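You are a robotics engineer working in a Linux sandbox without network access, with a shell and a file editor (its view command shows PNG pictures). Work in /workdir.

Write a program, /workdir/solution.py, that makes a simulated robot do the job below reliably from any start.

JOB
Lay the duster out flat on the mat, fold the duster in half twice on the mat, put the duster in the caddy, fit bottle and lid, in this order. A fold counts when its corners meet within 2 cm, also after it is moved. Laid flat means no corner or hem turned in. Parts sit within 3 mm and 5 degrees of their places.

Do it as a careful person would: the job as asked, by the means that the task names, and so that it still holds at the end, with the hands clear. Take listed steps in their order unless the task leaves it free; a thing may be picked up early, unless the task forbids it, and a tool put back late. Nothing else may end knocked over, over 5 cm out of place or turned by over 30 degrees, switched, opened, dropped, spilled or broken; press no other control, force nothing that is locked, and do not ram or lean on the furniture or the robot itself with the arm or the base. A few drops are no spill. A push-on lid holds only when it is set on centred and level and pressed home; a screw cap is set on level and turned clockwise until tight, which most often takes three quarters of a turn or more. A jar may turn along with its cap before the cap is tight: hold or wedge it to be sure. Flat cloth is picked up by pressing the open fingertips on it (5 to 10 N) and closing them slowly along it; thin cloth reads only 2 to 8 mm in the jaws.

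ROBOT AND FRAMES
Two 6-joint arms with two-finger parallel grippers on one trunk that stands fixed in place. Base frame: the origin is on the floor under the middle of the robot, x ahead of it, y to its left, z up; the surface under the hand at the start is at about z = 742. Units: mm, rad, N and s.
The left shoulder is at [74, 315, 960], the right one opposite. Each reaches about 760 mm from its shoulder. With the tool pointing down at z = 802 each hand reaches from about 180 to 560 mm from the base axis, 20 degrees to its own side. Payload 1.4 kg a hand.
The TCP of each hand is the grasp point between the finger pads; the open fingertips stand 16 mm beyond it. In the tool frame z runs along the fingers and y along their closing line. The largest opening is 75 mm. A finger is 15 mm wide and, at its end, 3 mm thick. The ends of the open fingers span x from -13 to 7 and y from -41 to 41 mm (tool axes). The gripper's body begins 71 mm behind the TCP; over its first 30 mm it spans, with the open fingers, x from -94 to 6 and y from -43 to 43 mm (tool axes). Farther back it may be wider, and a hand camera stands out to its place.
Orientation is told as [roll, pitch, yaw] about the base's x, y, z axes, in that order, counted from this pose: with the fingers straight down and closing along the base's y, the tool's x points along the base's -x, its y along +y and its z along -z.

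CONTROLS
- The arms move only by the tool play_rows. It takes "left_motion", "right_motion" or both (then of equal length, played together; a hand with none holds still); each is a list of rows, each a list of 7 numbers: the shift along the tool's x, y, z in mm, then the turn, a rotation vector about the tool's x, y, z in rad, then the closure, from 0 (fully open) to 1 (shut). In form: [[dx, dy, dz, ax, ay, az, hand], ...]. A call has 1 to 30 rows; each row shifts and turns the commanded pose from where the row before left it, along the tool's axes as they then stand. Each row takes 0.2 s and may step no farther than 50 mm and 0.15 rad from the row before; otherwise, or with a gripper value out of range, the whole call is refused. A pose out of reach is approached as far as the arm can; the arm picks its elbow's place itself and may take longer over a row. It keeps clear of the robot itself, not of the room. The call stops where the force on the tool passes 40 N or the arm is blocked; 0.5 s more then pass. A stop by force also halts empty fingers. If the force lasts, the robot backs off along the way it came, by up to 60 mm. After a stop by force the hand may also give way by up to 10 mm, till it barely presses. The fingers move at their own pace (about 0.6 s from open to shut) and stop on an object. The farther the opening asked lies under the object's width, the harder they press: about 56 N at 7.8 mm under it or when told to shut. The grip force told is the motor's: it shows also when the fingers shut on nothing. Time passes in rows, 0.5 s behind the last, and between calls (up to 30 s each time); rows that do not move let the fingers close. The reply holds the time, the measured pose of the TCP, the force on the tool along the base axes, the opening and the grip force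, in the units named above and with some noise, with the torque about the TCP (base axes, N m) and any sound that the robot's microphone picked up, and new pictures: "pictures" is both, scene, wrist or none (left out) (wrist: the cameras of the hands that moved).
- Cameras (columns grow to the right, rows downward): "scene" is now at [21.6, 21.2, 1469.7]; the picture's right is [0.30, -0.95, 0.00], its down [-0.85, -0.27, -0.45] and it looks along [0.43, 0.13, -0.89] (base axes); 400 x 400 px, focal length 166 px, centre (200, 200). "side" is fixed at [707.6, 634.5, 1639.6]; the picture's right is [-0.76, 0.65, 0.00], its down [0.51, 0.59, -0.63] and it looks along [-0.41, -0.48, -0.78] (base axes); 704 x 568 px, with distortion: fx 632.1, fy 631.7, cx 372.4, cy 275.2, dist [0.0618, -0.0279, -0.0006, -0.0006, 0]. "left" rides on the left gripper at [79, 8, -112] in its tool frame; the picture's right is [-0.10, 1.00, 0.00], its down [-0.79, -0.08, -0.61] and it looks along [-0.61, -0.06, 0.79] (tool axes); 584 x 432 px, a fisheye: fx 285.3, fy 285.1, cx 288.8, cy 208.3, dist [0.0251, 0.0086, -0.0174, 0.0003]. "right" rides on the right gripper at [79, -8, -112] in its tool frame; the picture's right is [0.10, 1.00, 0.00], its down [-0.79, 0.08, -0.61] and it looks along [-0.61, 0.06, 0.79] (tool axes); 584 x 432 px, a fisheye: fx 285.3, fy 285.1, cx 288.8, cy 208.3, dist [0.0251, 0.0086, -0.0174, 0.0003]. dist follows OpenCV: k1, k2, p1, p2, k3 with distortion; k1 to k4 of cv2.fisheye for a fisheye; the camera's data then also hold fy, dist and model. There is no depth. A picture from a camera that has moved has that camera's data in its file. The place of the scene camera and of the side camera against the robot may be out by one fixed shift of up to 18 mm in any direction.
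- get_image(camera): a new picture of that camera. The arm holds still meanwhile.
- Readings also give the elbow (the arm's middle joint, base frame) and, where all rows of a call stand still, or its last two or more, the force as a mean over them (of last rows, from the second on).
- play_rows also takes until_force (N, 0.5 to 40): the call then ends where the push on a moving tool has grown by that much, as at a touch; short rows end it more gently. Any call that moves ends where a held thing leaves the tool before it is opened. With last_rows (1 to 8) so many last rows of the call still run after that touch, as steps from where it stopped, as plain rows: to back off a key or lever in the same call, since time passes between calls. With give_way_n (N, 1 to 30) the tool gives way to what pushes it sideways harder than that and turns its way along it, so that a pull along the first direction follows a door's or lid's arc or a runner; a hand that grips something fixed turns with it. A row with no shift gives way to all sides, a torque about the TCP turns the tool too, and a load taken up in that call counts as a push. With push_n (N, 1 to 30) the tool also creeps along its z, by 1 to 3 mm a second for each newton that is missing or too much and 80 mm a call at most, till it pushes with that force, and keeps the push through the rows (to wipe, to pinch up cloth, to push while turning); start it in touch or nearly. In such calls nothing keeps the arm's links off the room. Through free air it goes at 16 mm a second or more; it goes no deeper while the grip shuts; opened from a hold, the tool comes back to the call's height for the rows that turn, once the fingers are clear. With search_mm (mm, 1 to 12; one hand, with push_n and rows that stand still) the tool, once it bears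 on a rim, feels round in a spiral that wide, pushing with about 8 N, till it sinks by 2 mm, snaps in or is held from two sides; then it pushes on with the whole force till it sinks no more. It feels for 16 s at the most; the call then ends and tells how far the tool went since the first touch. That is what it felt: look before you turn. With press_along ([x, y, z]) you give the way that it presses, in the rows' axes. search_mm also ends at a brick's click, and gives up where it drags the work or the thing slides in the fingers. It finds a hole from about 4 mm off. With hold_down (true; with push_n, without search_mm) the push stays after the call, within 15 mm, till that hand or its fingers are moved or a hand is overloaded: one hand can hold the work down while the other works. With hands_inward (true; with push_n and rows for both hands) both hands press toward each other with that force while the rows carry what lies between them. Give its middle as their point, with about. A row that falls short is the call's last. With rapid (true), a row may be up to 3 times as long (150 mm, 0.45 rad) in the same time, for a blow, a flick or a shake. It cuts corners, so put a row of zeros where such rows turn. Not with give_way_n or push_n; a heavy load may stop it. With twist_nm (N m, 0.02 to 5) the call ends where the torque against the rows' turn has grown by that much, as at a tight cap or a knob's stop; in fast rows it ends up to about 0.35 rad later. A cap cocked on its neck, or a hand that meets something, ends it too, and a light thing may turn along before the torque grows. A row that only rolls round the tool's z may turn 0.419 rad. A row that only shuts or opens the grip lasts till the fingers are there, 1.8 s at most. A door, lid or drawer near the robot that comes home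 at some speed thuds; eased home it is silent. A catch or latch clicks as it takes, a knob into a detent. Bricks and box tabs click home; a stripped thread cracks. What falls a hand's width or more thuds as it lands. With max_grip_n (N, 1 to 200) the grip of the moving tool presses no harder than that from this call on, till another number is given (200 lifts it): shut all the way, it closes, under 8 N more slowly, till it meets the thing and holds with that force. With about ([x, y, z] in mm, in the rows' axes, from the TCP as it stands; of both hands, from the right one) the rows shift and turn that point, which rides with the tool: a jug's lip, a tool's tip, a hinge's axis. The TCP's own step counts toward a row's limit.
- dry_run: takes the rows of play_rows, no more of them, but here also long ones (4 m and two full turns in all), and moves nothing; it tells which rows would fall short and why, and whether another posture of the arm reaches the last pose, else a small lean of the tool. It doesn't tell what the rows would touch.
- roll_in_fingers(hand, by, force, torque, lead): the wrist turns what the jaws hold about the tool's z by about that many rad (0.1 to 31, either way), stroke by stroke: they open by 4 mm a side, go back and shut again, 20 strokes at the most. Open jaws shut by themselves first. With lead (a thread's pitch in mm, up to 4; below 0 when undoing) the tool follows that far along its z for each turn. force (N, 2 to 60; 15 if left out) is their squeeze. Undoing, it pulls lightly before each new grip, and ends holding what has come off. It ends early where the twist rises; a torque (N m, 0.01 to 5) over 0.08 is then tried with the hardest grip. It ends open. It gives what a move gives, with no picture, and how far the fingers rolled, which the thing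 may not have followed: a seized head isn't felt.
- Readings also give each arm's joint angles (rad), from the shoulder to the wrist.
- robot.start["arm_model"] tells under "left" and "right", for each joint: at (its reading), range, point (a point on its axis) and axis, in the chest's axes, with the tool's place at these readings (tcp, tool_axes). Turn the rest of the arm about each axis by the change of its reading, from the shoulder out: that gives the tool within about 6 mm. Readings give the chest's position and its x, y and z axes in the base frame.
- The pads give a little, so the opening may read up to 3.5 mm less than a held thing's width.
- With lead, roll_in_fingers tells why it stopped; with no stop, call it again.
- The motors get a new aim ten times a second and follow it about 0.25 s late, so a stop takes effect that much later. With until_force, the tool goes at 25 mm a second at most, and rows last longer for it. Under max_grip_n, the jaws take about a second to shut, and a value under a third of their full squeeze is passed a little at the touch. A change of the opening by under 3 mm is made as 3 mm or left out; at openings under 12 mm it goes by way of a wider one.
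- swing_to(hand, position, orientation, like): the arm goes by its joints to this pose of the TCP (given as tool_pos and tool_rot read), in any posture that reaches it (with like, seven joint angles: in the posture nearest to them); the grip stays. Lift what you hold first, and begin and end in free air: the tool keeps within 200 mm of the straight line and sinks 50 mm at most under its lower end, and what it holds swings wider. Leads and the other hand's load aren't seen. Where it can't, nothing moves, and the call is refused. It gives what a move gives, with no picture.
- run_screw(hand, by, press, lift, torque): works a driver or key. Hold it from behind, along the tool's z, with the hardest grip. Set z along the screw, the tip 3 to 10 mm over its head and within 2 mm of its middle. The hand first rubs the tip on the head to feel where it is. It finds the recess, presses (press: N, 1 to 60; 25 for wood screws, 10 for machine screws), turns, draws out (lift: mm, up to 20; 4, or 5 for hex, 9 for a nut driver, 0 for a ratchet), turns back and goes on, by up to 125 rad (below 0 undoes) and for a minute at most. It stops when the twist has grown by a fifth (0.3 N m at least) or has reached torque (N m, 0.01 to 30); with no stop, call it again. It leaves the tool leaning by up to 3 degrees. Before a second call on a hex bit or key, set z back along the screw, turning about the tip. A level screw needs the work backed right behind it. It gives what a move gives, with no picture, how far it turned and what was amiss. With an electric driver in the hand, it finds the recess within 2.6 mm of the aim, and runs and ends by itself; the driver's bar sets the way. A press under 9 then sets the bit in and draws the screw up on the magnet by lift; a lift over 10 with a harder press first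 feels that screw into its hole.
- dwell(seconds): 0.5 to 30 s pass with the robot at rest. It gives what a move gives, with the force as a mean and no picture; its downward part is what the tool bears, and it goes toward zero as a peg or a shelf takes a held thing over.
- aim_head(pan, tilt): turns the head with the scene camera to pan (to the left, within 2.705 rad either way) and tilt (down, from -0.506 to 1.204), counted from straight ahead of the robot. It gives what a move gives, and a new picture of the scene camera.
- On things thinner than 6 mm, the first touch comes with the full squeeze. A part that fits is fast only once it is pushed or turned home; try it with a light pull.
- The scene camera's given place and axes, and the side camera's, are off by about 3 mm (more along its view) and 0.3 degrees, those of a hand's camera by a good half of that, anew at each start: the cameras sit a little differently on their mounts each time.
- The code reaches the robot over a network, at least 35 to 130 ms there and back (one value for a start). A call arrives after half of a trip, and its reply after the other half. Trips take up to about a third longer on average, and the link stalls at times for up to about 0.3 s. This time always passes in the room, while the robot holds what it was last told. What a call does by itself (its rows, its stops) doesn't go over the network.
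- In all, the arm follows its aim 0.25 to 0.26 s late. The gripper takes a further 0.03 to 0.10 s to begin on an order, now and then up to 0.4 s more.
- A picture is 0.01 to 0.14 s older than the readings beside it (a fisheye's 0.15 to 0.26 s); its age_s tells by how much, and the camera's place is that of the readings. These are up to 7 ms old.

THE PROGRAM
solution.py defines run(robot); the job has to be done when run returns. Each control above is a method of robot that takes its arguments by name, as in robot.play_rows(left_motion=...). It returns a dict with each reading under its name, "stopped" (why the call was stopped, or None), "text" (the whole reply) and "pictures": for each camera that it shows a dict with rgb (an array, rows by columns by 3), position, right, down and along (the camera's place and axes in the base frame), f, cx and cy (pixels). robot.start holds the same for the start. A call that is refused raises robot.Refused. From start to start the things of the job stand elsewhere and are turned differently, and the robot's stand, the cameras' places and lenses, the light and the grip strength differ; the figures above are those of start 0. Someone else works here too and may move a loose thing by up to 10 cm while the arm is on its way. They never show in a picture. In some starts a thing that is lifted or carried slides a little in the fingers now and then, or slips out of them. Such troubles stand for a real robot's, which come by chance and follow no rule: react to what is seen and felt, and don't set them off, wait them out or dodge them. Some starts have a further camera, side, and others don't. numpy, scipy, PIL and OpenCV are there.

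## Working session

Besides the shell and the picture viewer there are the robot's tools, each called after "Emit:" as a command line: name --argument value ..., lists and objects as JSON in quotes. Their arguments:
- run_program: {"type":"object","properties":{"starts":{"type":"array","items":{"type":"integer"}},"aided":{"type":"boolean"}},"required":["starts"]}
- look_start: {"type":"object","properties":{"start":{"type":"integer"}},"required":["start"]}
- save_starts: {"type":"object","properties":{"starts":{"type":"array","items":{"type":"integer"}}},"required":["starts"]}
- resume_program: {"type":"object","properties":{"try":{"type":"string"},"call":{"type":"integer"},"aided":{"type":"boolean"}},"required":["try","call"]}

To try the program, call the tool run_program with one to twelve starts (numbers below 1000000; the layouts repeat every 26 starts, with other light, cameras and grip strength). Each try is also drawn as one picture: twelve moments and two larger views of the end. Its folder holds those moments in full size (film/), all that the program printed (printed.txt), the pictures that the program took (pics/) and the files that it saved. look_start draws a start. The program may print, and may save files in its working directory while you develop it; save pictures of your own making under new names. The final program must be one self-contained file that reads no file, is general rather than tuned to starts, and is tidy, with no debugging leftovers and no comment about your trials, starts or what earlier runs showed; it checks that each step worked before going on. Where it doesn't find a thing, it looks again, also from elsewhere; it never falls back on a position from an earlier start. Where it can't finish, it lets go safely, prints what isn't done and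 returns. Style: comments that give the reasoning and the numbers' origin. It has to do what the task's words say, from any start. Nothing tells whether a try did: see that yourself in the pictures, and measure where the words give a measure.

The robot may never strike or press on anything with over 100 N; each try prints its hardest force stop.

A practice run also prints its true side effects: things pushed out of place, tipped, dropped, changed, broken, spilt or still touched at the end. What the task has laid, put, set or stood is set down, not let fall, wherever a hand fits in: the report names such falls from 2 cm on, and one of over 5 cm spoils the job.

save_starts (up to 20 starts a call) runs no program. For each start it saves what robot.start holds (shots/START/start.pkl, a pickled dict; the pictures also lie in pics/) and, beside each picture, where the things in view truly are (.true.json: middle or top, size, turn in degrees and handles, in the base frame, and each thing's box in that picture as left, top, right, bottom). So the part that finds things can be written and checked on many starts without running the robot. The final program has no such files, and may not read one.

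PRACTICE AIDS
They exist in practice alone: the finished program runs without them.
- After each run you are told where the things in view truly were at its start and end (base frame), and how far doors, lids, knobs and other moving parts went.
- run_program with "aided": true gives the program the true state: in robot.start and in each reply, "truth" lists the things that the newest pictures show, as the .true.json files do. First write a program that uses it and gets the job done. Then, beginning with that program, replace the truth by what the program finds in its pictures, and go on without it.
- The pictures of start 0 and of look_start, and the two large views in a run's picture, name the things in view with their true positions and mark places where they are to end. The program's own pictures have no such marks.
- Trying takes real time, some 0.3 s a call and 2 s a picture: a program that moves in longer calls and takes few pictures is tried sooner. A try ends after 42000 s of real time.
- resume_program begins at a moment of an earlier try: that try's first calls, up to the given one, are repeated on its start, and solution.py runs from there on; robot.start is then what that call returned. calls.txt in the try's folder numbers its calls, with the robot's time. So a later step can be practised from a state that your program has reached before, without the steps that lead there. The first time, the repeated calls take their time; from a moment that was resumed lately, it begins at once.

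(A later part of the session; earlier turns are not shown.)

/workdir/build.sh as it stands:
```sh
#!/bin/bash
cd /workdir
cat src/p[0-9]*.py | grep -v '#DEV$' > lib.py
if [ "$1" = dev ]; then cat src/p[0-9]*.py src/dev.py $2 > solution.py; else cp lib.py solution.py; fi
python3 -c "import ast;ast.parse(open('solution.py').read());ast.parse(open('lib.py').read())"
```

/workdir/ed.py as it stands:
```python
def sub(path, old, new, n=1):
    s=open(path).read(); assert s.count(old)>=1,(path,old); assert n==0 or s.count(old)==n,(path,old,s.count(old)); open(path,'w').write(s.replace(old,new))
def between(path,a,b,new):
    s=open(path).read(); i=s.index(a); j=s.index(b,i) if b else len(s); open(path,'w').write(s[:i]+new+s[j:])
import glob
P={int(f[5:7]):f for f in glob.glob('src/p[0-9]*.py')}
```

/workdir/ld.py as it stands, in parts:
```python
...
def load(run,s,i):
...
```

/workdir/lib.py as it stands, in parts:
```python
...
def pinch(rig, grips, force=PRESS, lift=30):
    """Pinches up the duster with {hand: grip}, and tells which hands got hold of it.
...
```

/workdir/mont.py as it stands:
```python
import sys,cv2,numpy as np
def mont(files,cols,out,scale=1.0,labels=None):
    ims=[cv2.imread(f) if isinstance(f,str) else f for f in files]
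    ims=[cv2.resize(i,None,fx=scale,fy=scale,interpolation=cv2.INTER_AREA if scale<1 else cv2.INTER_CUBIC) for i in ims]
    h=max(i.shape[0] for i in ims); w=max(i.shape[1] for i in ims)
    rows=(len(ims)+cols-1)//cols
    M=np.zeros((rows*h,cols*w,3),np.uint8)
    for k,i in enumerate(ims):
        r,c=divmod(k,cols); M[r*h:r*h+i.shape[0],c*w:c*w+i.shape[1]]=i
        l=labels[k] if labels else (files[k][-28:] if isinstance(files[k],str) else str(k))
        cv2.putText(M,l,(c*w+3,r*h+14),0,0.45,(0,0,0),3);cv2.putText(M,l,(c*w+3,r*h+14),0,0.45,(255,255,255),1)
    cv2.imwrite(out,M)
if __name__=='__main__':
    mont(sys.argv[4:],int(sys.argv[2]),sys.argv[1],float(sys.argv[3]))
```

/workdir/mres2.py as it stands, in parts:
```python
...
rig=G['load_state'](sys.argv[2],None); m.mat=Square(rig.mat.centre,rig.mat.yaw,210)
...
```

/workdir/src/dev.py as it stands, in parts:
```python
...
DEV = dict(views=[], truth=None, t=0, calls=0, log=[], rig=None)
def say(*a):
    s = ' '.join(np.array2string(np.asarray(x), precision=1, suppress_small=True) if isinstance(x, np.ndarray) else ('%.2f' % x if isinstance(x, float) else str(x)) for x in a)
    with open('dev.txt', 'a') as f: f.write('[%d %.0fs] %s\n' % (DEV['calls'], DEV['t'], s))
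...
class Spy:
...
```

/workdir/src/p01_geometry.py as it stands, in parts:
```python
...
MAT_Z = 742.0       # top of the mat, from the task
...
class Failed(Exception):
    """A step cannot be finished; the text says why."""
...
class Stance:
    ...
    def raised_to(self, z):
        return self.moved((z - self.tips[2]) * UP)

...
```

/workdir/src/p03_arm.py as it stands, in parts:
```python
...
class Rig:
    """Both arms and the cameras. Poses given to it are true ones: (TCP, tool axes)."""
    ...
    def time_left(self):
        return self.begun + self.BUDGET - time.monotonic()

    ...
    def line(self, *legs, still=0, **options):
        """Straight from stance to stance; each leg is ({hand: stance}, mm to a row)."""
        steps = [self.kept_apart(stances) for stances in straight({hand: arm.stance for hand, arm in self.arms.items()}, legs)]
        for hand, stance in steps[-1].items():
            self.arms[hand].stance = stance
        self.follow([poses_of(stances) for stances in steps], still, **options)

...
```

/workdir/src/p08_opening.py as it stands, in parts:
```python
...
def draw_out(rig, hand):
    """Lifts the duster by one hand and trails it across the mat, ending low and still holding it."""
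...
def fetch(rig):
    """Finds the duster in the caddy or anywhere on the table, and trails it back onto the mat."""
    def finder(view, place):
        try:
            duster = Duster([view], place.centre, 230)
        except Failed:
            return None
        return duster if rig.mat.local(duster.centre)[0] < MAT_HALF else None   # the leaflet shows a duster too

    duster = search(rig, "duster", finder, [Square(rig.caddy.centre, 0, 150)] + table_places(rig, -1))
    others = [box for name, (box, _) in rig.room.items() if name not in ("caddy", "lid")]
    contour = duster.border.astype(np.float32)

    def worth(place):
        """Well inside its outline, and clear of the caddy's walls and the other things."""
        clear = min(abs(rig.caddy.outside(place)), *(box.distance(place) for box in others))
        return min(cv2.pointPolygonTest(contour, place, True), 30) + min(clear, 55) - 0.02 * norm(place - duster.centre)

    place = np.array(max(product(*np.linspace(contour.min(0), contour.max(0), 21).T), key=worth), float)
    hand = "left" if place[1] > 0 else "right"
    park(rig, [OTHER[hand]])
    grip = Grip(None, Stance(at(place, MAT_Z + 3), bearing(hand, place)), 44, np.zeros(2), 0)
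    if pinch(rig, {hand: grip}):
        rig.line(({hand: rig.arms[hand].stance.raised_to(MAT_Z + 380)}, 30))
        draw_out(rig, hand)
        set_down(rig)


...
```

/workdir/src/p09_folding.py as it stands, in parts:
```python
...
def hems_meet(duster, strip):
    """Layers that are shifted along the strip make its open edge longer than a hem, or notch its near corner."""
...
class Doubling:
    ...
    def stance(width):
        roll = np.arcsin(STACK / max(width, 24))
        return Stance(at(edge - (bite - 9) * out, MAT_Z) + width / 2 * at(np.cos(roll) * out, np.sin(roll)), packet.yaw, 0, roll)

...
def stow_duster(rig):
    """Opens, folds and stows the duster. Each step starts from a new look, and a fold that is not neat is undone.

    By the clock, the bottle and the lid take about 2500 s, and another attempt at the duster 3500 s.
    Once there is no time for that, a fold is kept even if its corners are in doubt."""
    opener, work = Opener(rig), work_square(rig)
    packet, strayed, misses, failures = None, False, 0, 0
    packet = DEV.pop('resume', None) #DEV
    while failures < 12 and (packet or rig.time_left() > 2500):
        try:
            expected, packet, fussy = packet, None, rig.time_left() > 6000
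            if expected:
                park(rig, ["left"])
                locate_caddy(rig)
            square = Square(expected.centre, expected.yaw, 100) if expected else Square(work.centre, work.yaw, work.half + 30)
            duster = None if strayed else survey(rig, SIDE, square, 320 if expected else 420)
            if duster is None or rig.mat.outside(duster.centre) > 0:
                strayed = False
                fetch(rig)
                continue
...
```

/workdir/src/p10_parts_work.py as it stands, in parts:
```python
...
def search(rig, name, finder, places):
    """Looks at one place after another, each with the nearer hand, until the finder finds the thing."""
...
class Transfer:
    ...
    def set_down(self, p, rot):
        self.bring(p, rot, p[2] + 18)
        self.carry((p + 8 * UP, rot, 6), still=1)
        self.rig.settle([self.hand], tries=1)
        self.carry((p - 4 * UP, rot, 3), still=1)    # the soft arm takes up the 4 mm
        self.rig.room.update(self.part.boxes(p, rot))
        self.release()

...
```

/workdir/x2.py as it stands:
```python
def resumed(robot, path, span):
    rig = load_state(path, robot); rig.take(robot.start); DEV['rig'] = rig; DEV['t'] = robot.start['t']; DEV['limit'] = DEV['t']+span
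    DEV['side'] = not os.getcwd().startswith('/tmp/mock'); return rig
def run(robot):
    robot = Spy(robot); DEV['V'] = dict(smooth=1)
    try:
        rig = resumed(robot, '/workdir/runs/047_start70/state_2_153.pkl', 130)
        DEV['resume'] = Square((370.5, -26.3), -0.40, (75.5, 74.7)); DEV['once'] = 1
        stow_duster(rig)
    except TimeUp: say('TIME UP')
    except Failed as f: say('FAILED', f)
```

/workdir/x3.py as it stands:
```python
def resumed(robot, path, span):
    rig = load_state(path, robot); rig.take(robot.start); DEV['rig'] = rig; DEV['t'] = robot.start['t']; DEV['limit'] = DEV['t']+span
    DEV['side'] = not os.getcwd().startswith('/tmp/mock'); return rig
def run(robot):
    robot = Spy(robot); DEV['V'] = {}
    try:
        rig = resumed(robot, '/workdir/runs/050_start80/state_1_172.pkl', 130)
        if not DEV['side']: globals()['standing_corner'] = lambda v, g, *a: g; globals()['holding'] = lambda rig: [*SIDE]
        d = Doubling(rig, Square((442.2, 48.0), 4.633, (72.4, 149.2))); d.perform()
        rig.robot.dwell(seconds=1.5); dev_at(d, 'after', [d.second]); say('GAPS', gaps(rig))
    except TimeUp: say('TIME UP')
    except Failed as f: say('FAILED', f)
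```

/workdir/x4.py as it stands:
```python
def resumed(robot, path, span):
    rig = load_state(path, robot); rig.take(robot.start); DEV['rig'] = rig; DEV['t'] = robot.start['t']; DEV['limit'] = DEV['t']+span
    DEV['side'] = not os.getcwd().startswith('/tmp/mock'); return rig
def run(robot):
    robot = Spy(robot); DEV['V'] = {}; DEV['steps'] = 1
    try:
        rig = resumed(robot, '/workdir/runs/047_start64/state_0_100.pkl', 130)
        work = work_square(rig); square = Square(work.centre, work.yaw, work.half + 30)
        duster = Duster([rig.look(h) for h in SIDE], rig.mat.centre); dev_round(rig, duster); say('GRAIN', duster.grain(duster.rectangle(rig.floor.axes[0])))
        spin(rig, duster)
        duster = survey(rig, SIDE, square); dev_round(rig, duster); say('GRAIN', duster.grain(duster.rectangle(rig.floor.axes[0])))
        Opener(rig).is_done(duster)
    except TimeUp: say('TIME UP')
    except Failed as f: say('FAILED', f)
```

```bash
cd /workdir; cat > pp.py <<'EOF'
from ed import *
sub(P[9],'''    while failures < 12 and (packet or rig.time_left() > 2500):
        try:
            expected, packet, fussy = packet, None, rig.time_left() > 6000
''','''    for steps_left in range(150, 0, -1):    # an attempt has about 15
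        if failures >= 12 or (not packet and rig.time_left() < 2500):
            break
        try:
            expected, packet, fussy = packet, None, steps_left > 25 and rig.time_left() > 6000
''')
sub(P[8],'''    if pinch(rig, {hand: grip}):
        rig.line(({hand: rig.arms[hand].stance.raised_to(MAT_Z + 380)}, 30))
        draw_out(rig, hand)
        set_down(rig)
''','''    if not pinch(rig, {hand: grip}):
        raise Failed("the hand got no hold on the duster")
    rig.line(({hand: rig.arms[hand].stance.raised_to(MAT_Z + 380)}, 30))
    draw_out(rig, hand)
    set_down(rig)
''')
EOF
python3 pp.py; cat > e26.py <<'EOF'
_run = run
def run(robot):
    DEV['looks'] = 0; Rig.BUDGET = 9000.0
    left = Rig.time_left
    # fussy throughout; the duster's work and the parts both stop at the budget
    Rig.time_left = lambda rig: 7000 if left(rig) > 0 else -1
    _run(Spy(robot)); say('END', int(time.monotonic() - DEV['rig'].begun))
EOF
./build.sh dev x2.py; timeout 300 python3 mres2.py 18 /workdir/runs/047_start70/state_2_153.pkl 370.5 -26.3 -0.40 73 2>&1 | tail -5; sed -n '60,100p' mock.py | cut -c1-220; cat mres2.py | cut -c1-200
```

```text
                                                                ~~~~~~~~~~~~~^^
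  File "/workdir/solution.py", line 691, in time_left
    return self.begun + self.BUDGET - time.monotonic()
           ^^^^^^^^^^
AttributeError: 'Rig' object has no attribute 'begun'
                if s.held[h]: s.was[h]=s.pose[h][0][:2]; s.high=max(s.high,s.pose[h][0][2])
                s.w[h]=max(w,(w+1.6+3*(s.k>=4))*s.held[h])
                for n,hz,ww in (('polish bottle',16,31),('caddy lid',17,32)):
                    c=np.array(s.T[n]['centre'])+hz*UP
                    if w<ww and (s.part.get(h)==n or norm(c-s.pose[h][0])<14):
                        s.part[h]=n; s.w[h]=ww; s.held[h]=False; s.T[n]['centre']=(s.pose[h][0]-hz*UP).tolist()
                    elif s.part.get(h)==n: s.part[h]=None; s.T[n]['centre'][2]=742+(52 if hz==16 else 20)
            n=len(rows)
        s.t+=.2*n+.6
        if sum(s.held.values())==1 and s.k==0 and s.t>0:
            h=[h for h in SIDE if s.held[h]][0]; p=s.pose[h][0][:2]; d=unit(s.mat.centre+(0,0)-p); e=np.array([-d[1],d[0]])
            if abs(s.mat.local(p)[1])>170: s.poly=np.array([p,p+d*260+e*75,p+d*390,p+d*290-e*50])
        return s.reply()
    def render(s,pic,hand=None):
        pic=dict(pic); v=View(pic); H,W=v.rgb.shape[:2]; uv=np.stack(np.meshgrid(np.arange(W),np.arange(H)),-1)
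        P=v.on_plane(uv.reshape(-1,2),742); im=np.full((H*W,3),(150,155,160),np.float32)
        o=s.mat.outside(P); a=np.clip(.5-o/1.5,0,1)[:,None]; im=im*(1-a)+a*np.array((50,90,150))
        m=np.zeros((2400,2400),np.uint8); cv2.fillPoly(m,[np.round((s.poly+(0,600))*2).astype(np.int32)[:,::-1].copy()],1)
        P=v.on_plane(uv.reshape(-1,2),744); I=np.clip(np.round((P[:,:2]+(0,600))*2),0,2399).astype(int); im[m[I[:,0],I[:,1]]>0]=(200,180,40)
        im=im.reshape(H,W,3)
        if hand: im[behind_gripper(uv,s.w[hand])]=40
        pic['rgb']=im.astype(np.uint8); return pic
    def get_image(s,camera):
        if camera=='side': raise Refused()
        if camera=='scene': return s.reply(pictures={'scene':s.render(s.scene)})
        pic=dict(s.start['pictures'][camera]); off,M=hand_camera(camera); p,R=s.pose[camera]; A=R@M
        pic.update(position=p+R@off,right=A[:,0],down=A[:,1],along=A[:,2])
        return s.reply(pictures={camera:s.render(pic,camera)})
    def swing_to(s,hand,position,orientation,like=None):
        s.pose[hand]=np.array(position),Rotation.from_euler('xyz',orientation).as_matrix()@FINGERS_DOWN; s.t+=1; return s.reply()
    def dwell(s,seconds): s.t+=seconds; return s.reply()
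    def aim_head(s,pan,tilt):
        A=turn(pan*UP)@turn([0,tilt,0])@np.array([[0,0,1],[-1,0,0],[0,-1,0]]); s.scene=dict(s.scene,right=A[:,0],down=A[:,1],along=A[:,2]); s.t+=1
        return s.get_image('scene')
if __name__=='__main__':
    n=int(sys.argv[1]); d=f'/tmp/mock_start{n}'; os.system(f'rm -rf {d}; mkdir {d}'); m=Mock(n); os.chdir(d)
    G={'__name__':'sol'}; exec(compile(open('/workdir/solution.py').read(),'/workdir/solution.py','exec'),G)
    def fake(n,hz):
        def f(view,*a,**k):
            t=m.T[n]; return at(t['centre'],741 if t['centre'][2]<800 else t['centre'][2]-hz), turn(np.radians(t['yaw'])*UP)
        return f
"""mock resume: python3 mres.py START statefile x y yaw"""
import sys,os,numpy as np,mock
from mock import *
n=int(sys.argv[1]); d='/tmp/mock_res'; os.system(f'rm -rf {d}; mkdir {d}'); m=Mock(n); os.chdir(d)
G={'__name__':'sol'}; exec(compile(open('/workdir/solution.py').read(),'/workdir/solution.py','exec'),G)
rig=G['load_state'](sys.argv[2],None); m.mat=Square(rig.mat.centre,rig.mat.yaw,210)
for h,a in rig.arms.items(): m.pose[h]=a.sent
m.k=5; b=Square([float(x) for x in sys.argv[3:5]],float(sys.argv[5]),(int(sys.argv[6]) if len(sys.argv)>6 else 72,int(sys.argv[7]) if len(sys.argv)>7 else 73)); m.poly=b.corners(); m.own=np.c_[m.poly[
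L=G['load_state']
def load(p,r):
    rig=L(p,r)
    for a in rig.arms.values(): a.calibration=G['Calibration'](a.hand); a.calibration.mean[:]=0; a.calibration.cov*=1e-6
    return rig
G['load_state']=load; G['find_caddy']=lambda *a:G['Square'](m.T['caddyT']['top'],0,96.3)
G['run'](m); os.system(r"grep -v 'view\|  tips' dev.txt | cut -c1-220")
```

```bash
cd /workdir; sed -i "s/rig.take(robot.start); DEV\['rig'\] = rig;/rig.take(robot.start); rig.begun = time.monotonic(); rig.doubts = []; DEV['rig'] = rig;/" x2.py x3.py x4.py; ./build.sh dev x2.py; timeout 250 python3 mres2.py 18 /workdir/runs/047_start70/state_2_153.pkl 370.5 -26.3 -0.40 73 2>&1 | grep -E "STACK|FOLD|FAIL|Error|line|caddy|TIME" | head -12 | cut -c1-200; ./build.sh dev e26.py; timeout 200 python3 mock.py 3 2>&1 | tail -8 | cut -c1-200; grep -E "STACK|HEMS|flat\?|FAILED" /tmp/mock_start3/dev.txt | head -12 | cut -c1-160
```

```text
[6 13s] FOLD size [145.  144.8] at [370.5 -26.2] yaw -0.40 stray -0.86 0.51 spread 0.24 gaps [0. 0. 0. 0. 0. 0.] top 806.00 open 0.23
[8 15s] STACK left 3 seen 0.26 el 75.85 true 0.00 off 10.28
[37 64s] in caddy -28.44
[37 64s] FOLD size [140. 140.] at [ 440. -345.] yaw -1.57 stray -0.44 0.01 spread 0.23 gaps [0. 0. 0. 0. 0. 0.] top 806.00 open 0.23
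[39 66s] STACK right 10 seen 0.52 el 87.54 true 0.00 off 350.98
[19 33s] flat? flaw [213.8 114.5 229.2 129. ] cut [0. 0. 0. 0.] out -92.21 yaw -0.59
[19 33s] flat? flaw [213.8 114.5 229.2 129. ] cut [0. 0. 0. 0.] out -92.21 yaw -0.59
[53 103s] flat? flaw [  1.4   1.7 104.9  51.6] cut [0. 0. 0. 0.] out -14.95 yaw 0.00
[53 103s] flat? flaw [  1.4   1.7 104.9  51.6] cut [0. 0. 0. 0.] out -14.95 yaw 0.00
[73 141s] flat? flaw [25.9  3.9 25.9 29. ] cut [0. 0. 0. 0.] out -17.99 yaw -0.05
[87 163s] flat? flaw [26.3  4.8 25.9 28.3] cut [0. 0. 0. 0.] out -18.03 yaw -0.04
[87 163s] flat? flaw [26.3  4.8 25.9 28.3] cut [0. 0. 0. 0.] out -18.03 yaw -0.04
[108 201s] flat? flaw [2.5 2.9 2.6 2.6] cut [1.  1.1 1.7 1.7] out -18.05 yaw 0.00
[108 201s] flat? flaw [2.5 2.9 2.6 2.6] cut [1.  1.1 1.7 1.7] out -18.05 yaw 0.00
[122 222s] flat? flaw [2.6 2.8 2.4 3. ] cut [1.8 1.8 0.9 0.9] out -17.97 yaw 0.00
[122 222s] flat? flaw [2.6 2.8 2.4 3. ] cut [1.8 1.8 0.9 0.9] out -17.97 yaw 0.00
[136 243s] flat? flaw [2.7 2.7 2.4 2.7] cut [0.9 1.4 1.4 1.3] out -18.00 yaw -0.00
```

```bash
cd /workdir; grep -vE "view |flat\?|  tips" /tmp/mock_start3/dev.txt | tail -22 | cut -c1-130; grep -c . /tmp/mock_start3/dev.txt; grep -E "HEMS|STACK|FAILED" /tmp/mock_start3/dev.txt | head -5 | cut -c1-140; python3 - <<'EOF'
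from ld import *
import pickle
rows=pickle.load(open('strips.pkl','rb'))
class D: pass
out=[]
for r in sorted(rows,key=lambda r:max(r['near'],r['far'])):
    d=D(); d.border=r['border']; out.append('%.0f%s'%(max(r['near'],r['far']),'' if hems_meet(d,r['box']) else 'X'))
print(*out)
EOF
```

```text
[973 1988s] PINCH right Corner [317.5 -70.  742.3] q 1.00 angle 1.57 own 0 1.77 bite 42 draw -21.00 cost 0.00 yaw 87 pitch -0.00 s
[975 1991s] lifted [4.6]
[982 2012s] second 1.21 [(0.1, 343), (0.39, 173), (1.24, 229), (1.2, 342), (0.54, 308)]
[988 2020s] PINCH left Corner [460.  -69.7 744. ] q 0.90 angle 1.61 own 0 267.01 bite 42 draw 21.00 cost 0.16 yaw -1 pitch 0.20 sh
[990 2024s] lifted [4.6]
[993 2031s] lay way 1 start -210.34 end 118.64 twist 0.60 width 258.59 overhang [20. 20.] cost 0.00
[1001 2048s] ROUND 32 spread 0.24 true 0.21 top 801.00 gaps [0. 0. 0. 0. 0. 0.] unseen 0 [1.0, 1.0, 1.0, 1.0]
[1008 2059s] PINCH right Corner [317.2 -69.9 743.5] q 1.00 angle 1.60 own 0 1.61 bite 42 draw -21.00 cost 0.00 yaw 89 pitch -0.00 
[1010 2063s] lifted [4.6]
[1017 2084s] second 1.20 [(0.1, 342), (0.39, 173), (1.19, 228), (1.2, 342), (0.54, 308)]
[1023 2094s] PINCH left Corner [458.9  71.2 744. ] q 0.90 angle 1.52 own 0 377.10 bite 42 draw -21.00 cost 0.00 yaw -88 pitch -0.0
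[1025 2097s] lifted [4.6]
[1027 2103s] lay way 1 start -210.34 end 118.64 twist 0.35 width 253.23 overhang [20. 20.] cost 0.00
[1035 2121s] ROUND 33 spread 0.24 true 0.21 top 801.00 gaps [0. 0. 0. 0. 0. 0.] unseen 0 [1.0, 1.0, 1.0, 1.0]
[1035 2121s] pair 0.20 0.20
[1042 2134s] PINCH right Corner [318.4 -70.3 743.8] q 1.00 angle 1.63 own 0 1.39 bite 42 draw -21.00 cost 0.00 yaw 88 pitch -0.00 
[1044 2138s] lifted [4.6]
[1051 2159s] second 1.20 [(0.1, 342), (0.39, 173), (1.21, 228), (1.2, 342), (0.54, 308)]
[1057 2169s] PINCH left Corner [458.4  71.7 744. ] q 0.90 angle 1.52 own 0 376.72 bite 42 draw -21.00 cost 0.00 yaw -87 pitch -0.0
[1059 2172s] lifted [4.6]
[1061 2178s] lay way 1 start -210.34 end 118.64 twist 0.35 width 253.24 overhang [20. 20.] cost 0.00
[1069 2195s] ROUND 34 spread 0.24 true 0.21 top 801.00 gaps [0. 0. 0. 0. 0. 0.] unseen 0 [1.0, 1.0, 1.0, 1.0]
485
[156 280s] FAILED the first fold is not neat
3 4 4 4 5 5 6 6 6 6 6 6 7 7 7 9 9 9 10X 10 10 11 12 12 12 12 12 13 13 14 15 15 15 16 16X 17 17 17 18X 19X 19 20X 21X 21 21X 22X 22 23X 25 27 29X 29 30 31 32X 34 41X 41X
```

```bash
cd /workdir; cp -r src old/src_057; ./build.sh dev e26.py; tail -8 solution.py
```

```text
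    say('PK', label, '(along,left,z)', np.c_[d[:, :2] @ u, d[:, :2] @ left_of(u), d[:, 2]].round().astype(int).tolist()[1:], 'at', at(rig.caddy.local(c.mean(0)), c[:, 2].mean()), 'max', gaps(rig).max(), 'open', truth('duster')['lies_open'], 'top', truth('duster')['top_z'], 'tips', rig.arms['right'].tips(), 'w', rig.arms['right'].width)
_run = run
def run(robot):
    DEV['looks'] = 0; Rig.BUDGET = 9000.0
    left = Rig.time_left
    # fussy throughout; the duster's work and the parts both stop at the budget
    Rig.time_left = lambda rig: 7000 if left(rig) > 0 else -1
    _run(Spy(robot)); say('END', int(time.monotonic() - DEV['rig'].begun))
```

Emit:
run_program --starts '[122,123,124,125,126,127,128,129,130,131,132,133]' --aided true

```text
start 122: the program ran to its end; ended at 1117 s after 551 calls; force stops 0; side effects: none; picture: runs/057_start122/film.png
truly, at the start (base frame, mm): duster middle [535.0, -40.0, 763.0], its own corners [[529.0, -44.0, 743.0], [564.0, -136.0, 743.0], [505.0, -8.0, 769.0], [555.0, 39.0, 743.0]], 23% lying open; mat top [480.0, 0.0, 742.0], turned -90.0 degrees; caddy top [440.0, -345.0, 744.0], turned -90.0 degrees; polish bottle middle [536.0, 275.0, 792.0], turned -32.0 degrees; caddy lid middle [487.0, 455.0, 760.0], turned -69.0 degrees; caddy middle [464.0, -345.0, 767.0], turned -90.0 degrees
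truly, at the end (base frame, mm): duster middle [430.0, -333.0, 750.0], its own corners [[363.0, -260.0, 759.0], [359.0, -262.0, 755.0], [361.0, -262.0, 746.0], [373.0, -261.0, 745.0]], 24% lying open; mat top [480.0, 0.0, 742.0], turned -90.0 degrees; caddy top [439.0, -345.0, 744.0], turned -90.0 degrees; polish bottle middle [566.0, -346.0, 796.0], turned -126.0 degrees; caddy lid middle [440.0, -345.0, 807.0], turned 180.0 degrees; caddy middle [464.0, -345.0, 767.0], turned -90.0 degrees
while fitting the lid: the jaws missed the lid
The job is done.

start 123: the program ran to its end; ended at 1285 s after 567 calls; force stops 0; side effects: none; picture: runs/057_start123/film.png
truly, at the start (base frame, mm): duster middle [392.0, -75.0, 768.0], its own corners [[390.0, -62.0, 749.0], [429.0, -136.0, 743.0], [384.0, -26.0, 785.0], [393.0, 32.0, 743.0]], 17% lying open; mat top [380.0, -50.0, 742.0], turned -90.0 degrees; caddy top [340.0, -395.0, 744.0], turned -90.0 degrees; polish bottle middle [385.0, 191.0, 792.0], turned -104.0 degrees; caddy lid middle [412.0, 375.0, 760.0], turned 144.0 degrees; caddy middle [364.0, -395.0, 767.0], turned -90.0 degrees
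truly, at the end (base frame, mm): duster middle [322.0, -35.0, 750.0], its own corners [[314.0, 158.0, 743.0], [311.0, -77.0, 743.0], [302.0, -41.0, 766.0], [486.0, -18.0, 763.0]], 54% lying open; mat top [380.0, -50.0, 742.0], turned -90.0 degrees; caddy top [340.0, -395.0, 744.0], turned -90.0 degrees; polish bottle middle [451.0, 220.0, 755.0], turned 90.0 degrees; caddy lid middle [412.0, 375.0, 760.0], turned 144.0 degrees; caddy middle [364.0, -395.0, 767.0], turned -90.0 degrees
Stopped: the duster is not folded and in the caddy. Not done: lay the duster flat, fold it twice and put it in the caddy; fit the bottle; fit the lid.

start 124: the program ran to its end; ended at 1066 s after 486 calls; force stops 0; side effects: none; picture: runs/057_start124/film.png
truly, at the start (base frame, mm): duster middle [479.0, 58.0, 764.0], its own corners [[471.0, 53.0, 743.0], [506.0, -30.0, 746.0], [464.0, 77.0, 759.0], [508.0, 153.0, 743.0]], 23% lying open; mat top [430.0, 100.0, 742.0], turned -90.0 degrees; caddy top [390.0, -245.0, 744.0], turned -90.0 degrees; polish bottle middle [505.0, 457.0, 792.0], turned -162.0 degrees; caddy lid middle [334.0, 409.0, 760.0], turned 177.0 degrees; caddy middle [414.0, -245.0, 767.0], turned -90.0 degrees
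truly, at the end (base frame, mm): duster middle [408.0, 103.0, 744.0], its own corners [[261.0, -48.0, 743.0], [556.0, -37.0, 743.0], [553.0, 252.0, 746.0], [295.0, 221.0, 743.0]], 98% lying open; mat top [430.0, 100.0, 742.0], turned -90.0 degrees; caddy top [388.0, -256.0, 744.0], turned -86.0 degrees; polish bottle middle [505.0, 457.0, 792.0], turned -162.0 degrees; caddy lid middle [334.0, 409.0, 760.0], turned 177.0 degrees; caddy middle [412.0, -254.0, 767.0], turned -86.0 degrees
while handling the duster: stopped in row 1 (left hand): the arm was blocked (arm near the other arm); the commanded pose is now the measured one
while backing off: row 1 (row 1: the arm would meet the other arm; short by 22.0 mm and 0.017 rad)
while backing off: row 1 (row 1: the arm would meet the other arm; short by 30.0 mm and 0.017 rad)
Stopped: the duster is not folded and in the caddy. Not done: lay the duster flat, fold it twice and put it in the caddy; fit the bottle; fit the lid.

start 125: the program ran to its end; ended at 1169 s after 520 calls; force stops 0; side effects: none; picture: runs/057_start125/film.png
truly, at the start (base frame, mm): duster middle [474.0, 124.0, 765.0], its own corners [[465.0, 121.0, 743.0], [479.0, 39.0, 743.0], [483.0, 162.0, 760.0], [529.0, 197.0, 743.0]], 22% lying open; mat top [430.0, 150.0, 742.0], turned -90.0 degrees; caddy top [390.0, -195.0, 744.0], turned -90.0 degrees; polish bottle middle [611.0, 562.0, 792.0], turned 89.0 degrees; caddy lid middle [383.0, 462.0, 760.0], turned -89.0 degrees; caddy middle [414.0, -195.0, 767.0], turned -90.0 degrees
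truly, at the end (base frame, mm): duster middle [363.0, 97.0, 746.0], its own corners [[486.0, -56.0, 743.0], [307.0, -29.0, 745.0], [238.0, 238.0, 743.0], [508.0, 237.0, 743.0]], 80% lying open; mat top [430.0, 150.0, 742.0], turned -90.0 degrees; caddy top [390.0, -195.0, 744.0], turned -90.0 degrees; polish bottle middle [611.0, 562.0, 792.0], turned 89.0 degrees; caddy lid middle [383.0, 462.0, 760.0], turned -89.0 degrees; caddy middle [414.0, -195.0, 767.0], turned -90.0 degrees
Stopped: the duster is not folded and in the caddy. Not done: lay the duster flat, fold it twice and put it in the caddy; fit the bottle; fit the lid.

start 126: the program ran to its end; ended at 1164 s after 539 calls; force stops 1, the hardest at 47 N; side effects: none; picture: runs/057_start126/film.png
truly, at the start (base frame, mm): duster middle [453.0, -52.0, 763.0], its own corners [[439.0, -59.0, 744.0], [476.0, -139.0, 743.0], [438.0, -12.0, 768.0], [487.0, 41.0, 743.0]], 20% lying open; mat top [430.0, -50.0, 742.0], turned -90.0 degrees; caddy top [390.0, -395.0, 744.0], turned -90.0 degrees; polish bottle middle [705.0, 241.0, 792.0], turned -111.0 degrees; caddy lid middle [374.0, 264.0, 760.0], turned -84.0 degrees; caddy middle [414.0, -395.0, 767.0], turned -90.0 degrees
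truly, at the end (base frame, mm): duster middle [386.0, -400.0, 752.0], its own corners [[322.0, -323.0, 753.0], [324.0, -326.0, 747.0], [324.0, -325.0, 745.0], [333.0, -324.0, 745.0]], 24% lying open; mat top [430.0, -50.0, 742.0], turned -90.0 degrees; caddy top [391.0, -409.0, 744.0], turned -94.0 degrees; polish bottle middle [705.0, 241.0, 792.0], turned -111.0 degrees; caddy lid middle [374.0, 264.0, 760.0], turned -84.0 degrees; caddy middle [415.0, -410.0, 767.0], turned -94.0 degrees
while handling the duster: stopped in row 3 (left hand): the force on the tool passed its limit at 47 N (the readings are from after the stop) (hand on the other arm); the commanded pose is now the measured one
Stopped: the bottle is not fitted. Not done: fit the bottle; fit the lid.

start 127: the program ran to its end; ended at 1086 s after 488 calls; force stops 0; side effects: none; picture: runs/057_start127/film.png
truly, at the start (base frame, mm): duster middle [452.0, 56.0, 765.0], its own corners [[450.0, 42.0, 743.0], [514.0, -10.0, 743.0], [431.0, 122.0, 765.0], [433.0, 160.0, 743.0]], 22% lying open; mat top [480.0, 50.0, 742.0], turned -90.0 degrees; caddy top [440.0, -295.0, 744.0], turned -90.0 degrees; polish bottle middle [590.0, 370.0, 792.0], turned -10.0 degrees; caddy lid middle [399.0, 453.0, 760.0], turned -177.0 degrees; caddy middle [464.0, -295.0, 767.0], turned -90.0 degrees
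truly, at the end (base frame, mm): duster middle [437.0, -298.0, 750.0], its own corners [[368.0, -241.0, 755.0], [360.0, -246.0, 748.0], [362.0, -223.0, 746.0], [376.0, -217.0, 745.0]], 26% lying open; mat top [480.0, 50.0, 742.0], turned -90.0 degrees; caddy top [440.0, -295.0, 744.0], turned -90.0 degrees; polish bottle middle [590.0, 370.0, 792.0], turned -10.0 degrees; caddy lid middle [399.0, 453.0, 760.0], turned -177.0 degrees; caddy middle [464.0, -295.0, 767.0], turned -90.0 degrees
Stopped: the bottle is not fitted. Not done: fit the bottle; fit the lid.

start 128: the program ran to its end; ended at 1171 s after 550 calls; force stops 0; side effects: none; picture: runs/057_start128/film.png
truly, at the start (base frame, mm): duster middle [447.0, 56.0, 769.0], its own corners [[445.0, 64.0, 746.0], [468.0, -24.0, 743.0], [445.0, 114.0, 778.0], [463.0, 168.0, 743.0]], 19% lying open; mat top [480.0, 50.0, 742.0], turned -90.0 degrees; caddy top [440.0, -295.0, 744.0], turned -90.0 degrees; polish bottle middle [493.0, 309.0, 792.0], turned 132.0 degrees; caddy lid middle [482.0, 474.0, 760.0], turned 161.0 degrees; caddy middle [464.0, -295.0, 767.0], turned -90.0 degrees
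truly, at the end (base frame, mm): duster middle [510.0, -38.0, 752.0], its own corners [[356.0, 43.0, 745.0], [457.0, -127.0, 758.0], [496.0, -102.0, 743.0], [573.0, 118.0, 743.0]], 58% lying open; mat top [480.0, 50.0, 742.0], turned -90.0 degrees; caddy top [440.0, -295.0, 744.0], turned -90.0 degrees; polish bottle middle [493.0, 309.0, 792.0], turned 132.0 degrees; caddy lid middle [482.0, 474.0, 760.0], turned 161.0 degrees; caddy middle [464.0, -295.0, 767.0], turned -90.0 degrees
Stopped: the duster is not folded and in the caddy. Not done: lay the duster flat, fold it twice and put it in the caddy; fit the bottle; fit the lid.

start 129: the program ran to its end; ended at 1180 s after 543 calls; force stops 0; side effects: none; picture: runs/057_start129/film.png
truly, at the start (base frame, mm): duster middle [354.0, 34.0, 765.0], its own corners [[357.0, 35.0, 744.0], [401.0, -26.0, 743.0], [374.0, 81.0, 770.0], [386.0, 148.0, 744.0]], 22% lying open; mat top [380.0, 0.0, 742.0], turned -90.0 degrees; caddy top [340.0, -345.0, 744.0], turned -90.0 degrees; polish bottle middle [563.0, 372.0, 792.0], turned 135.0 degrees; caddy lid middle [355.0, 411.0, 760.0], turned -108.0 degrees; caddy middle [364.0, -345.0, 767.0], turned -90.0 degrees
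truly, at the end (base frame, mm): duster middle [496.0, 23.0, 751.0], its own corners [[582.0, -147.0, 748.0], [573.0, 117.0, 743.0], [472.0, 153.0, 743.0], [330.0, -40.0, 745.0]], 64% lying open; mat top [380.0, 0.0, 742.0], turned -90.0 degrees; caddy top [340.0, -345.0, 744.0], turned -90.0 degrees; polish bottle middle [563.0, 372.0, 792.0], turned 135.0 degrees; caddy lid middle [355.0, 411.0, 760.0], turned -108.0 degrees; caddy middle [364.0, -345.0, 767.0], turned -90.0 degrees
while handling the duster: no clear way for the arm
Stopped: the duster is not folded and in the caddy. Not done: lay the duster flat, fold it twice and put it in the caddy; fit the bottle; fit the lid.

start 130: the program ran to its end; ended at 1164 s after 545 calls; force stops 0; side effects: none; picture: runs/057_start130/film.png
truly, at the start (base frame, mm): duster middle [467.0, 121.0, 766.0], its own corners [[461.0, 108.0, 743.0], [478.0, 26.0, 743.0], [466.0, 182.0, 780.0], [530.0, 202.0, 743.0]], 20% lying open; mat top [380.0, 100.0, 742.0], turned -90.0 degrees; caddy top [340.0, -245.0, 744.0], turned -90.0 degrees; polish bottle middle [534.0, 366.0, 792.0], turned 109.0 degrees; caddy lid middle [282.0, 457.0, 760.0], turned -96.0 degrees; caddy middle [364.0, -245.0, 767.0], turned -90.0 degrees
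truly, at the end (base frame, mm): duster middle [454.0, 19.0, 749.0], its own corners [[286.0, 33.0, 757.0], [480.0, -109.0, 744.0], [434.0, -33.0, 743.0], [492.0, 213.0, 743.0]], 62% lying open; mat top [380.0, 100.0, 742.0], turned -90.0 degrees; caddy top [340.0, -245.0, 744.0], turned -90.0 degrees; polish bottle middle [534.0, 366.0, 792.0], turned 109.0 degrees; caddy lid middle [282.0, 457.0, 760.0], turned -96.0 degrees; caddy middle [364.0, -245.0, 767.0], turned -90.0 degrees
while handling the duster: the first fold is not neat
Stopped: the duster is not folded and in the caddy. Not done: lay the duster flat, fold it twice and put it in the caddy; fit the bottle; fit the lid.

start 131: the program ran to its end; ended at 1181 s after 530 calls; force stops 0; side effects: none; picture: runs/057_start131/film.png
truly, at the start (base frame, mm): duster middle [525.0, 111.0, 762.0], its own corners [[526.0, 112.0, 743.0], [572.0, 33.0, 743.0], [507.0, 166.0, 758.0], [540.0, 235.0, 744.0]], 23% lying open; mat top [480.0, 100.0, 742.0], turned -90.0 degrees; caddy top [440.0, -245.0, 744.0], turned -90.0 degrees; polish bottle middle [554.0, 347.0, 792.0], turned 99.0 degrees; caddy lid middle [420.0, 531.0, 760.0], turned -156.0 degrees; caddy middle [464.0, -245.0, 767.0], turned -90.0 degrees
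truly, at the end (base frame, mm): duster middle [436.0, 60.0, 745.0], its own corners [[600.0, 86.0, 743.0], [309.0, 150.0, 743.0], [292.0, 152.0, 747.0], [575.0, 116.0, 755.0]], 54% lying open; mat top [480.0, 100.0, 742.0], turned -90.0 degrees; caddy top [440.0, -245.0, 744.0], turned -90.0 degrees; polish bottle middle [554.0, 347.0, 792.0], turned 99.0 degrees; caddy lid middle [420.0, 531.0, 760.0], turned -156.0 degrees; caddy middle [464.0, -245.0, 767.0], turned -90.0 degrees
while handling the duster: the first fold is not neat
while handling the duster: the first fold is not neat
Stopped: the duster is not folded and in the caddy. Not done: lay the duster flat, fold it twice and put it in the caddy; fit the bottle; fit the lid.

start 132: the program ran to its end; ended at 1108 s after 516 calls; force stops 0; side effects: none; picture: runs/057_start132/film.png
truly, at the start (base frame, mm): duster middle [542.0, 91.0, 765.0], its own corners [[535.0, 91.0, 743.0], [545.0, -10.0, 750.0], [521.0, 119.0, 774.0], [565.0, 200.0, 744.0]], 22% lying open; mat top [480.0, 100.0, 742.0], turned -90.0 degrees; caddy top [440.0, -245.0, 744.0], turned -90.0 degrees; polish bottle middle [553.0, 457.0, 792.0], turned -142.0 degrees; caddy lid middle [397.0, 516.0, 760.0], turned -178.0 degrees; caddy middle [464.0, -245.0, 767.0], turned -90.0 degrees
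truly, at the end (base frame, mm): duster middle [515.0, 95.0, 748.0], its own corners [[552.0, -89.0, 753.0], [429.0, 118.0, 760.0], [497.0, 197.0, 771.0], [389.0, 94.0, 743.0]], 42% lying open; mat top [480.0, 100.0, 742.0], turned -90.0 degrees; caddy top [440.0, -247.0, 744.0], turned -89.0 degrees; polish bottle middle [553.0, 457.0, 792.0], turned -142.0 degrees; caddy lid middle [397.0, 516.0, 760.0], turned -178.0 degrees; caddy middle [464.0, -247.0, 767.0], turned -89.0 degrees
Stopped: the duster is not folded and in the caddy. Not done: lay the duster flat, fold it twice and put it in the caddy; fit the bottle; fit the lid.

start 133: the program ran to its end; ended at 1190 s after 548 calls; force stops 0; side effects: none; picture: runs/057_start133/film.png
truly, at the start (base frame, mm): duster middle [386.0, -31.0, 763.0], its own corners [[382.0, -41.0, 743.0], [383.0, -110.0, 750.0], [350.0, 10.0, 779.0], [417.0, 42.0, 743.0]], 21% lying open; mat top [380.0, -50.0, 742.0], turned -90.0 degrees; caddy top [340.0, -395.0, 744.0], turned -90.0 degrees; polish bottle middle [560.0, 243.0, 792.0], turned -115.0 degrees; caddy lid middle [325.0, 324.0, 760.0], turned -91.0 degrees; caddy middle [364.0, -395.0, 767.0], turned -90.0 degrees
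truly, at the end (base frame, mm): duster middle [336.0, -384.0, 750.0], its own corners [[273.0, -311.0, 758.0], [269.0, -312.0, 758.0], [272.0, -311.0, 748.0], [280.0, -312.0, 745.0]], 25% lying open; mat top [380.0, -50.0, 742.0], turned -90.0 degrees; caddy top [340.0, -395.0, 744.0], turned -90.0 degrees; polish bottle middle [560.0, 243.0, 792.0], turned -115.0 degrees; caddy lid middle [325.0, 324.0, 760.0], turned -91.0 degrees; caddy middle [364.0, -395.0, 767.0], turned -90.0 degrees
Stopped: the bottle is not fitted. Not done: fit the bottle; fit the lid.
```

```bash
cd /workdir; for d in runs/057_start*; do echo "== ${d##*start} $(date -r $d/dev.txt +%T): $(grep -E "HEMS|STACK|FOLD size|FAILED|SPIN|END|PK held|PK before" $d/dev.txt | python3 -c "
import sys,re,numpy as np
o=[]
for l in sys.stdin:
    t=re.match(r'\[\d+ (\d+)s',l)[1]
    if 'FOLD' in l:
        sz=[float(x) for x in re.search(r'size \[(.*?)\]',l)[1].split()]; g=[float(x) for x in re.search(r'gaps \[(.*?)\]',l)[1].split()]
        if max(g)>200 and max(sz)>220: s=sorted(g)[:2]; o.append('%s F1 %.0f,%.0f'%(t,*s))
        else: o.append('%s F2 %.0f'%(t,max(g)))
    elif 'HEMS' in l: o.append('L%.0f n%.0f'%tuple(map(float,l.split()[-2:])))
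    elif 'STACK' in l: o.append('seen%.0f'%float(re.search(r'seen (\S+)',l)[1]))
    elif 'PK held' in l: o.append('w'+l.split()[-1])
    elif 'SPIN' in l: o.append('spin')
    elif 'FAILED' in l: o.append(t+' X:'+l.split('FAILED')[1].strip()[:18])
print(' | '.join(o))")"; done
```

```text
== 122 14:43:22: spin | 709 F1 8,12 | L305 n4 | 767 F2 17 | seen4 | w4.60 | 830 F2 18 | seen4 | 970 X:the jaws missed th
== 123 15:12:46: spin | 1080 F1 3,29 | L295 n2 | 1145 F2 28 | seen24
== 124 15:07:33: 329 F1 8,15 | L304 n1 | 389 F2 24 | seen13 | w4.20 | 446 F2 35 | seen27 | 1021 X:stopped in row 1 ( | 1023 X:retreat row 1 (row | 1024 X:retreat row 1 (row
== 125 15:20:21: spin | 510 F1 5,6 | L300 n1 | 571 F2 14 | seen2 | w4.90 | 628 F2 37 | seen37
== 126 15:13:55: 361 F1 8,18 | L300 n3 | 419 F2 24 | seen0 | w4.50 | 475 F2 30 | seen23 | 927 X:stopped in row 3 ( | 1042 F1 5,20 | L301 n3 | 1102 F2 12 | w6.50 | 1156 F2 14 | seen0
== 127 15:16:24: spin | 337 F1 3,4 | L297 n4 | 396 F2 13 | seen8 | w6.70 | 454 F2 16 | seen14 | 963 F1 2,18 | L303 n7 | 1022 F2 13 | w5.90 | 1078 F2 33 | seen27
== 128 15:08:29: 777 F1 8,9 | L303 n2 | 837 F2 13 | seen5 | w6.10 | 895 F2 27 | seen27
== 129 15:14:00: spin | 356 F1 6,7 | L300 n3 | 416 F2 22 | seen16 | 631 X:no clear way for t | spin | 857 F1 3,5 | L302 n3 | 914 F2 14 | seen15
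== 130 15:12:39: 772 F1 20,39 | L312 n5 | 778 X:the first fold is 
== 131 15:07:15: spin | 1010 F1 17,37 | L311 n5 | 1014 X:the first fold is  | 1169 F1 18,41 | L314 n2 | 1174 X:the first fold is 
== 132 15:18:52: 340 F1 3,4 | L302 n5 | 396 F2 18 | seen16
== 133 15:10:56: 485 F1 8,10 | L305 n2 | 544 F2 9 | seen39 | spin | 1064 F1 8,12 | L303 n2 | 1123 F2 16 | seen9 | w6.80 | 1183 F2 17 | seen0
```

```bash
cd /workdir; cat > hs.py <<'EOF'
import sys,re,glob
for d in sorted(glob.glob('runs/%s_start*'%sys.argv[1])):
    o=[]; last=None
    for l in open(d+'/dev.txt'):
        m=re.match(r'\[\d+ (\d+)s\] (.*)',l)
        if not m: continue
        t,s=m[1],m[2]
        if s.startswith('ROUND'): sp=float(s.split()[3]); o.append('%.0f'%(sp*100)); last=sp
        elif s.startswith('flat?') and last and last>0.955 and '(' not in o[-1] and o[-1].isdigit():
            f,c=([float(x) for x in g.split()] for g in re.findall(r'\[(.*?)\]',s)); o[-1]+='(%.0f,%.0f)'%(max(f),max(c))
        elif s.startswith('IRON'): o.append('i')
        elif s.startswith('lay way'): o.append('L')
        elif s.startswith('SPIN'): o.append('spin')
        elif s.startswith('drape'): o.append('**F@'+t)
        elif s.startswith('FAILED'): o.append('X')
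    print(d.split('start')[1],' '.join(o))
EOF
python3 hs.py 057
```

```text
122 20 L 44 L 78 L 88 i 89 L 84 i 95 i 97(10,8) i 99(6,5) spin 98(8,6) i 99(6,9) L 90 i 92 i 96(14,9) i 98(5,12) L 91 i 99(4,11) i 98(5,10) **F@686 X
123 15 19 L 41 L 58 L 74 L 90 i 94 i 94 i 97(10,12) i 98(14,10) L 87 i 94 i 89 L 82 i 88 i 94 i 96(12,5) i 98(10,5) i 96(10,3) L 88 i 97(12,5) i 97(11,4) i 98(10,6) i 99(4,4) spin 95 i 98(8,3) i 99(6,3) **F@1056 25 L L
124 20 L 49 L 72 L 90 i 99(6,5) i 100(4,3) **F@305 20 L L 38 L 38 L 67 L 76 L 81 i 87 i 95 i 96(21,9) i X X X 94 i
125 19 L L 72 L 83 i 92 i i 95 i 97(15,3) L 97(11,4) i 99(7,4) i 100(3,2) spin 99(9,5) i 101(4,5) **F@484 16 L 51 L 35 L 43 L 40 L L
126 17 L 65 L 91 i 93 i 94 i 98(14,12) i 96(10,8) i 98(6,5) **F@337 20 L 25 L L 57 L 64 L 77 L 84 i 93 i X 94 i 97(11,7) i 99(3,4) **F@1018
127 19 L 53 L 90 i 95 i 98(8,6) i 99(6,4) spin 97(7,8) **F@313 18 L 18 L 38 L L 77 L 87 i 98(13,3) i 99(3,8) **F@939
128 18 L 26 L L 72 L 85 i 93 i 90 L 83 i 95 i 94 i 95 i 96(30,9) i 95 i 98(14,8) L 85 i 96(10,7) i 96(9,4) i 98(10,6) i 99(3,4) **F@752 18 L 43 L 45 L
129 21 L 51 L 91 i 92 i 98(9,4) i 100(2,3) spin 95 i 98(6,5) **F@333 25 L 39 L 64 L 83 i 92 i X 91 i 94 i 97(10,5) i 98(8,4) spin 96(8,5) i 97(14,6) i 98(7,4) **F@834 26 L 31 L 50 L
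130 18 L 63 L 69 L 55 L 90 i 91 L 91 i 94 i 99(8,14) i 97(10,10) i 99(10,9) i 98(10,8) i 98(9,9) L 87 i 94 i 99(4,6) i 99(6,6) **F@749 X 50 L 36 L 33 L 36 L L
131 21 L 28 L 44 L 50 L 58 L 86 i 90 i 88 L 93 i 96(24,6) i 94 i 97(13,3) i 98(10,3) i 98(9,3) spin 79 L 89 i 95 i 98(13,5) i 99(13,7) i 99(10,7) i 99(14,7) i 99(12,6) **F@986 X 51 L 85 i 99(9,12) i 100(3,6) **F@1145 X
132 20 L L 74 L 87 i 93 i 96(12,5) i 98(5,4) **F@315 25 L 28 L L 63 L 50 L 54 L 55 L 37 L 31 L
133 19 L 52 L 77 L L 80 L 85 i 91 i 97(11,5) i 98(4,4) i 99(3,2) **F@461 25 L 56 L 90 i 92 i 96(15,10) i 98(4,10) L 86 i 91 i 95 i 96(10,7) i 99(3,4) i 101(2,5) spin 99(3,6) i 99(4,7) **F@1041
```

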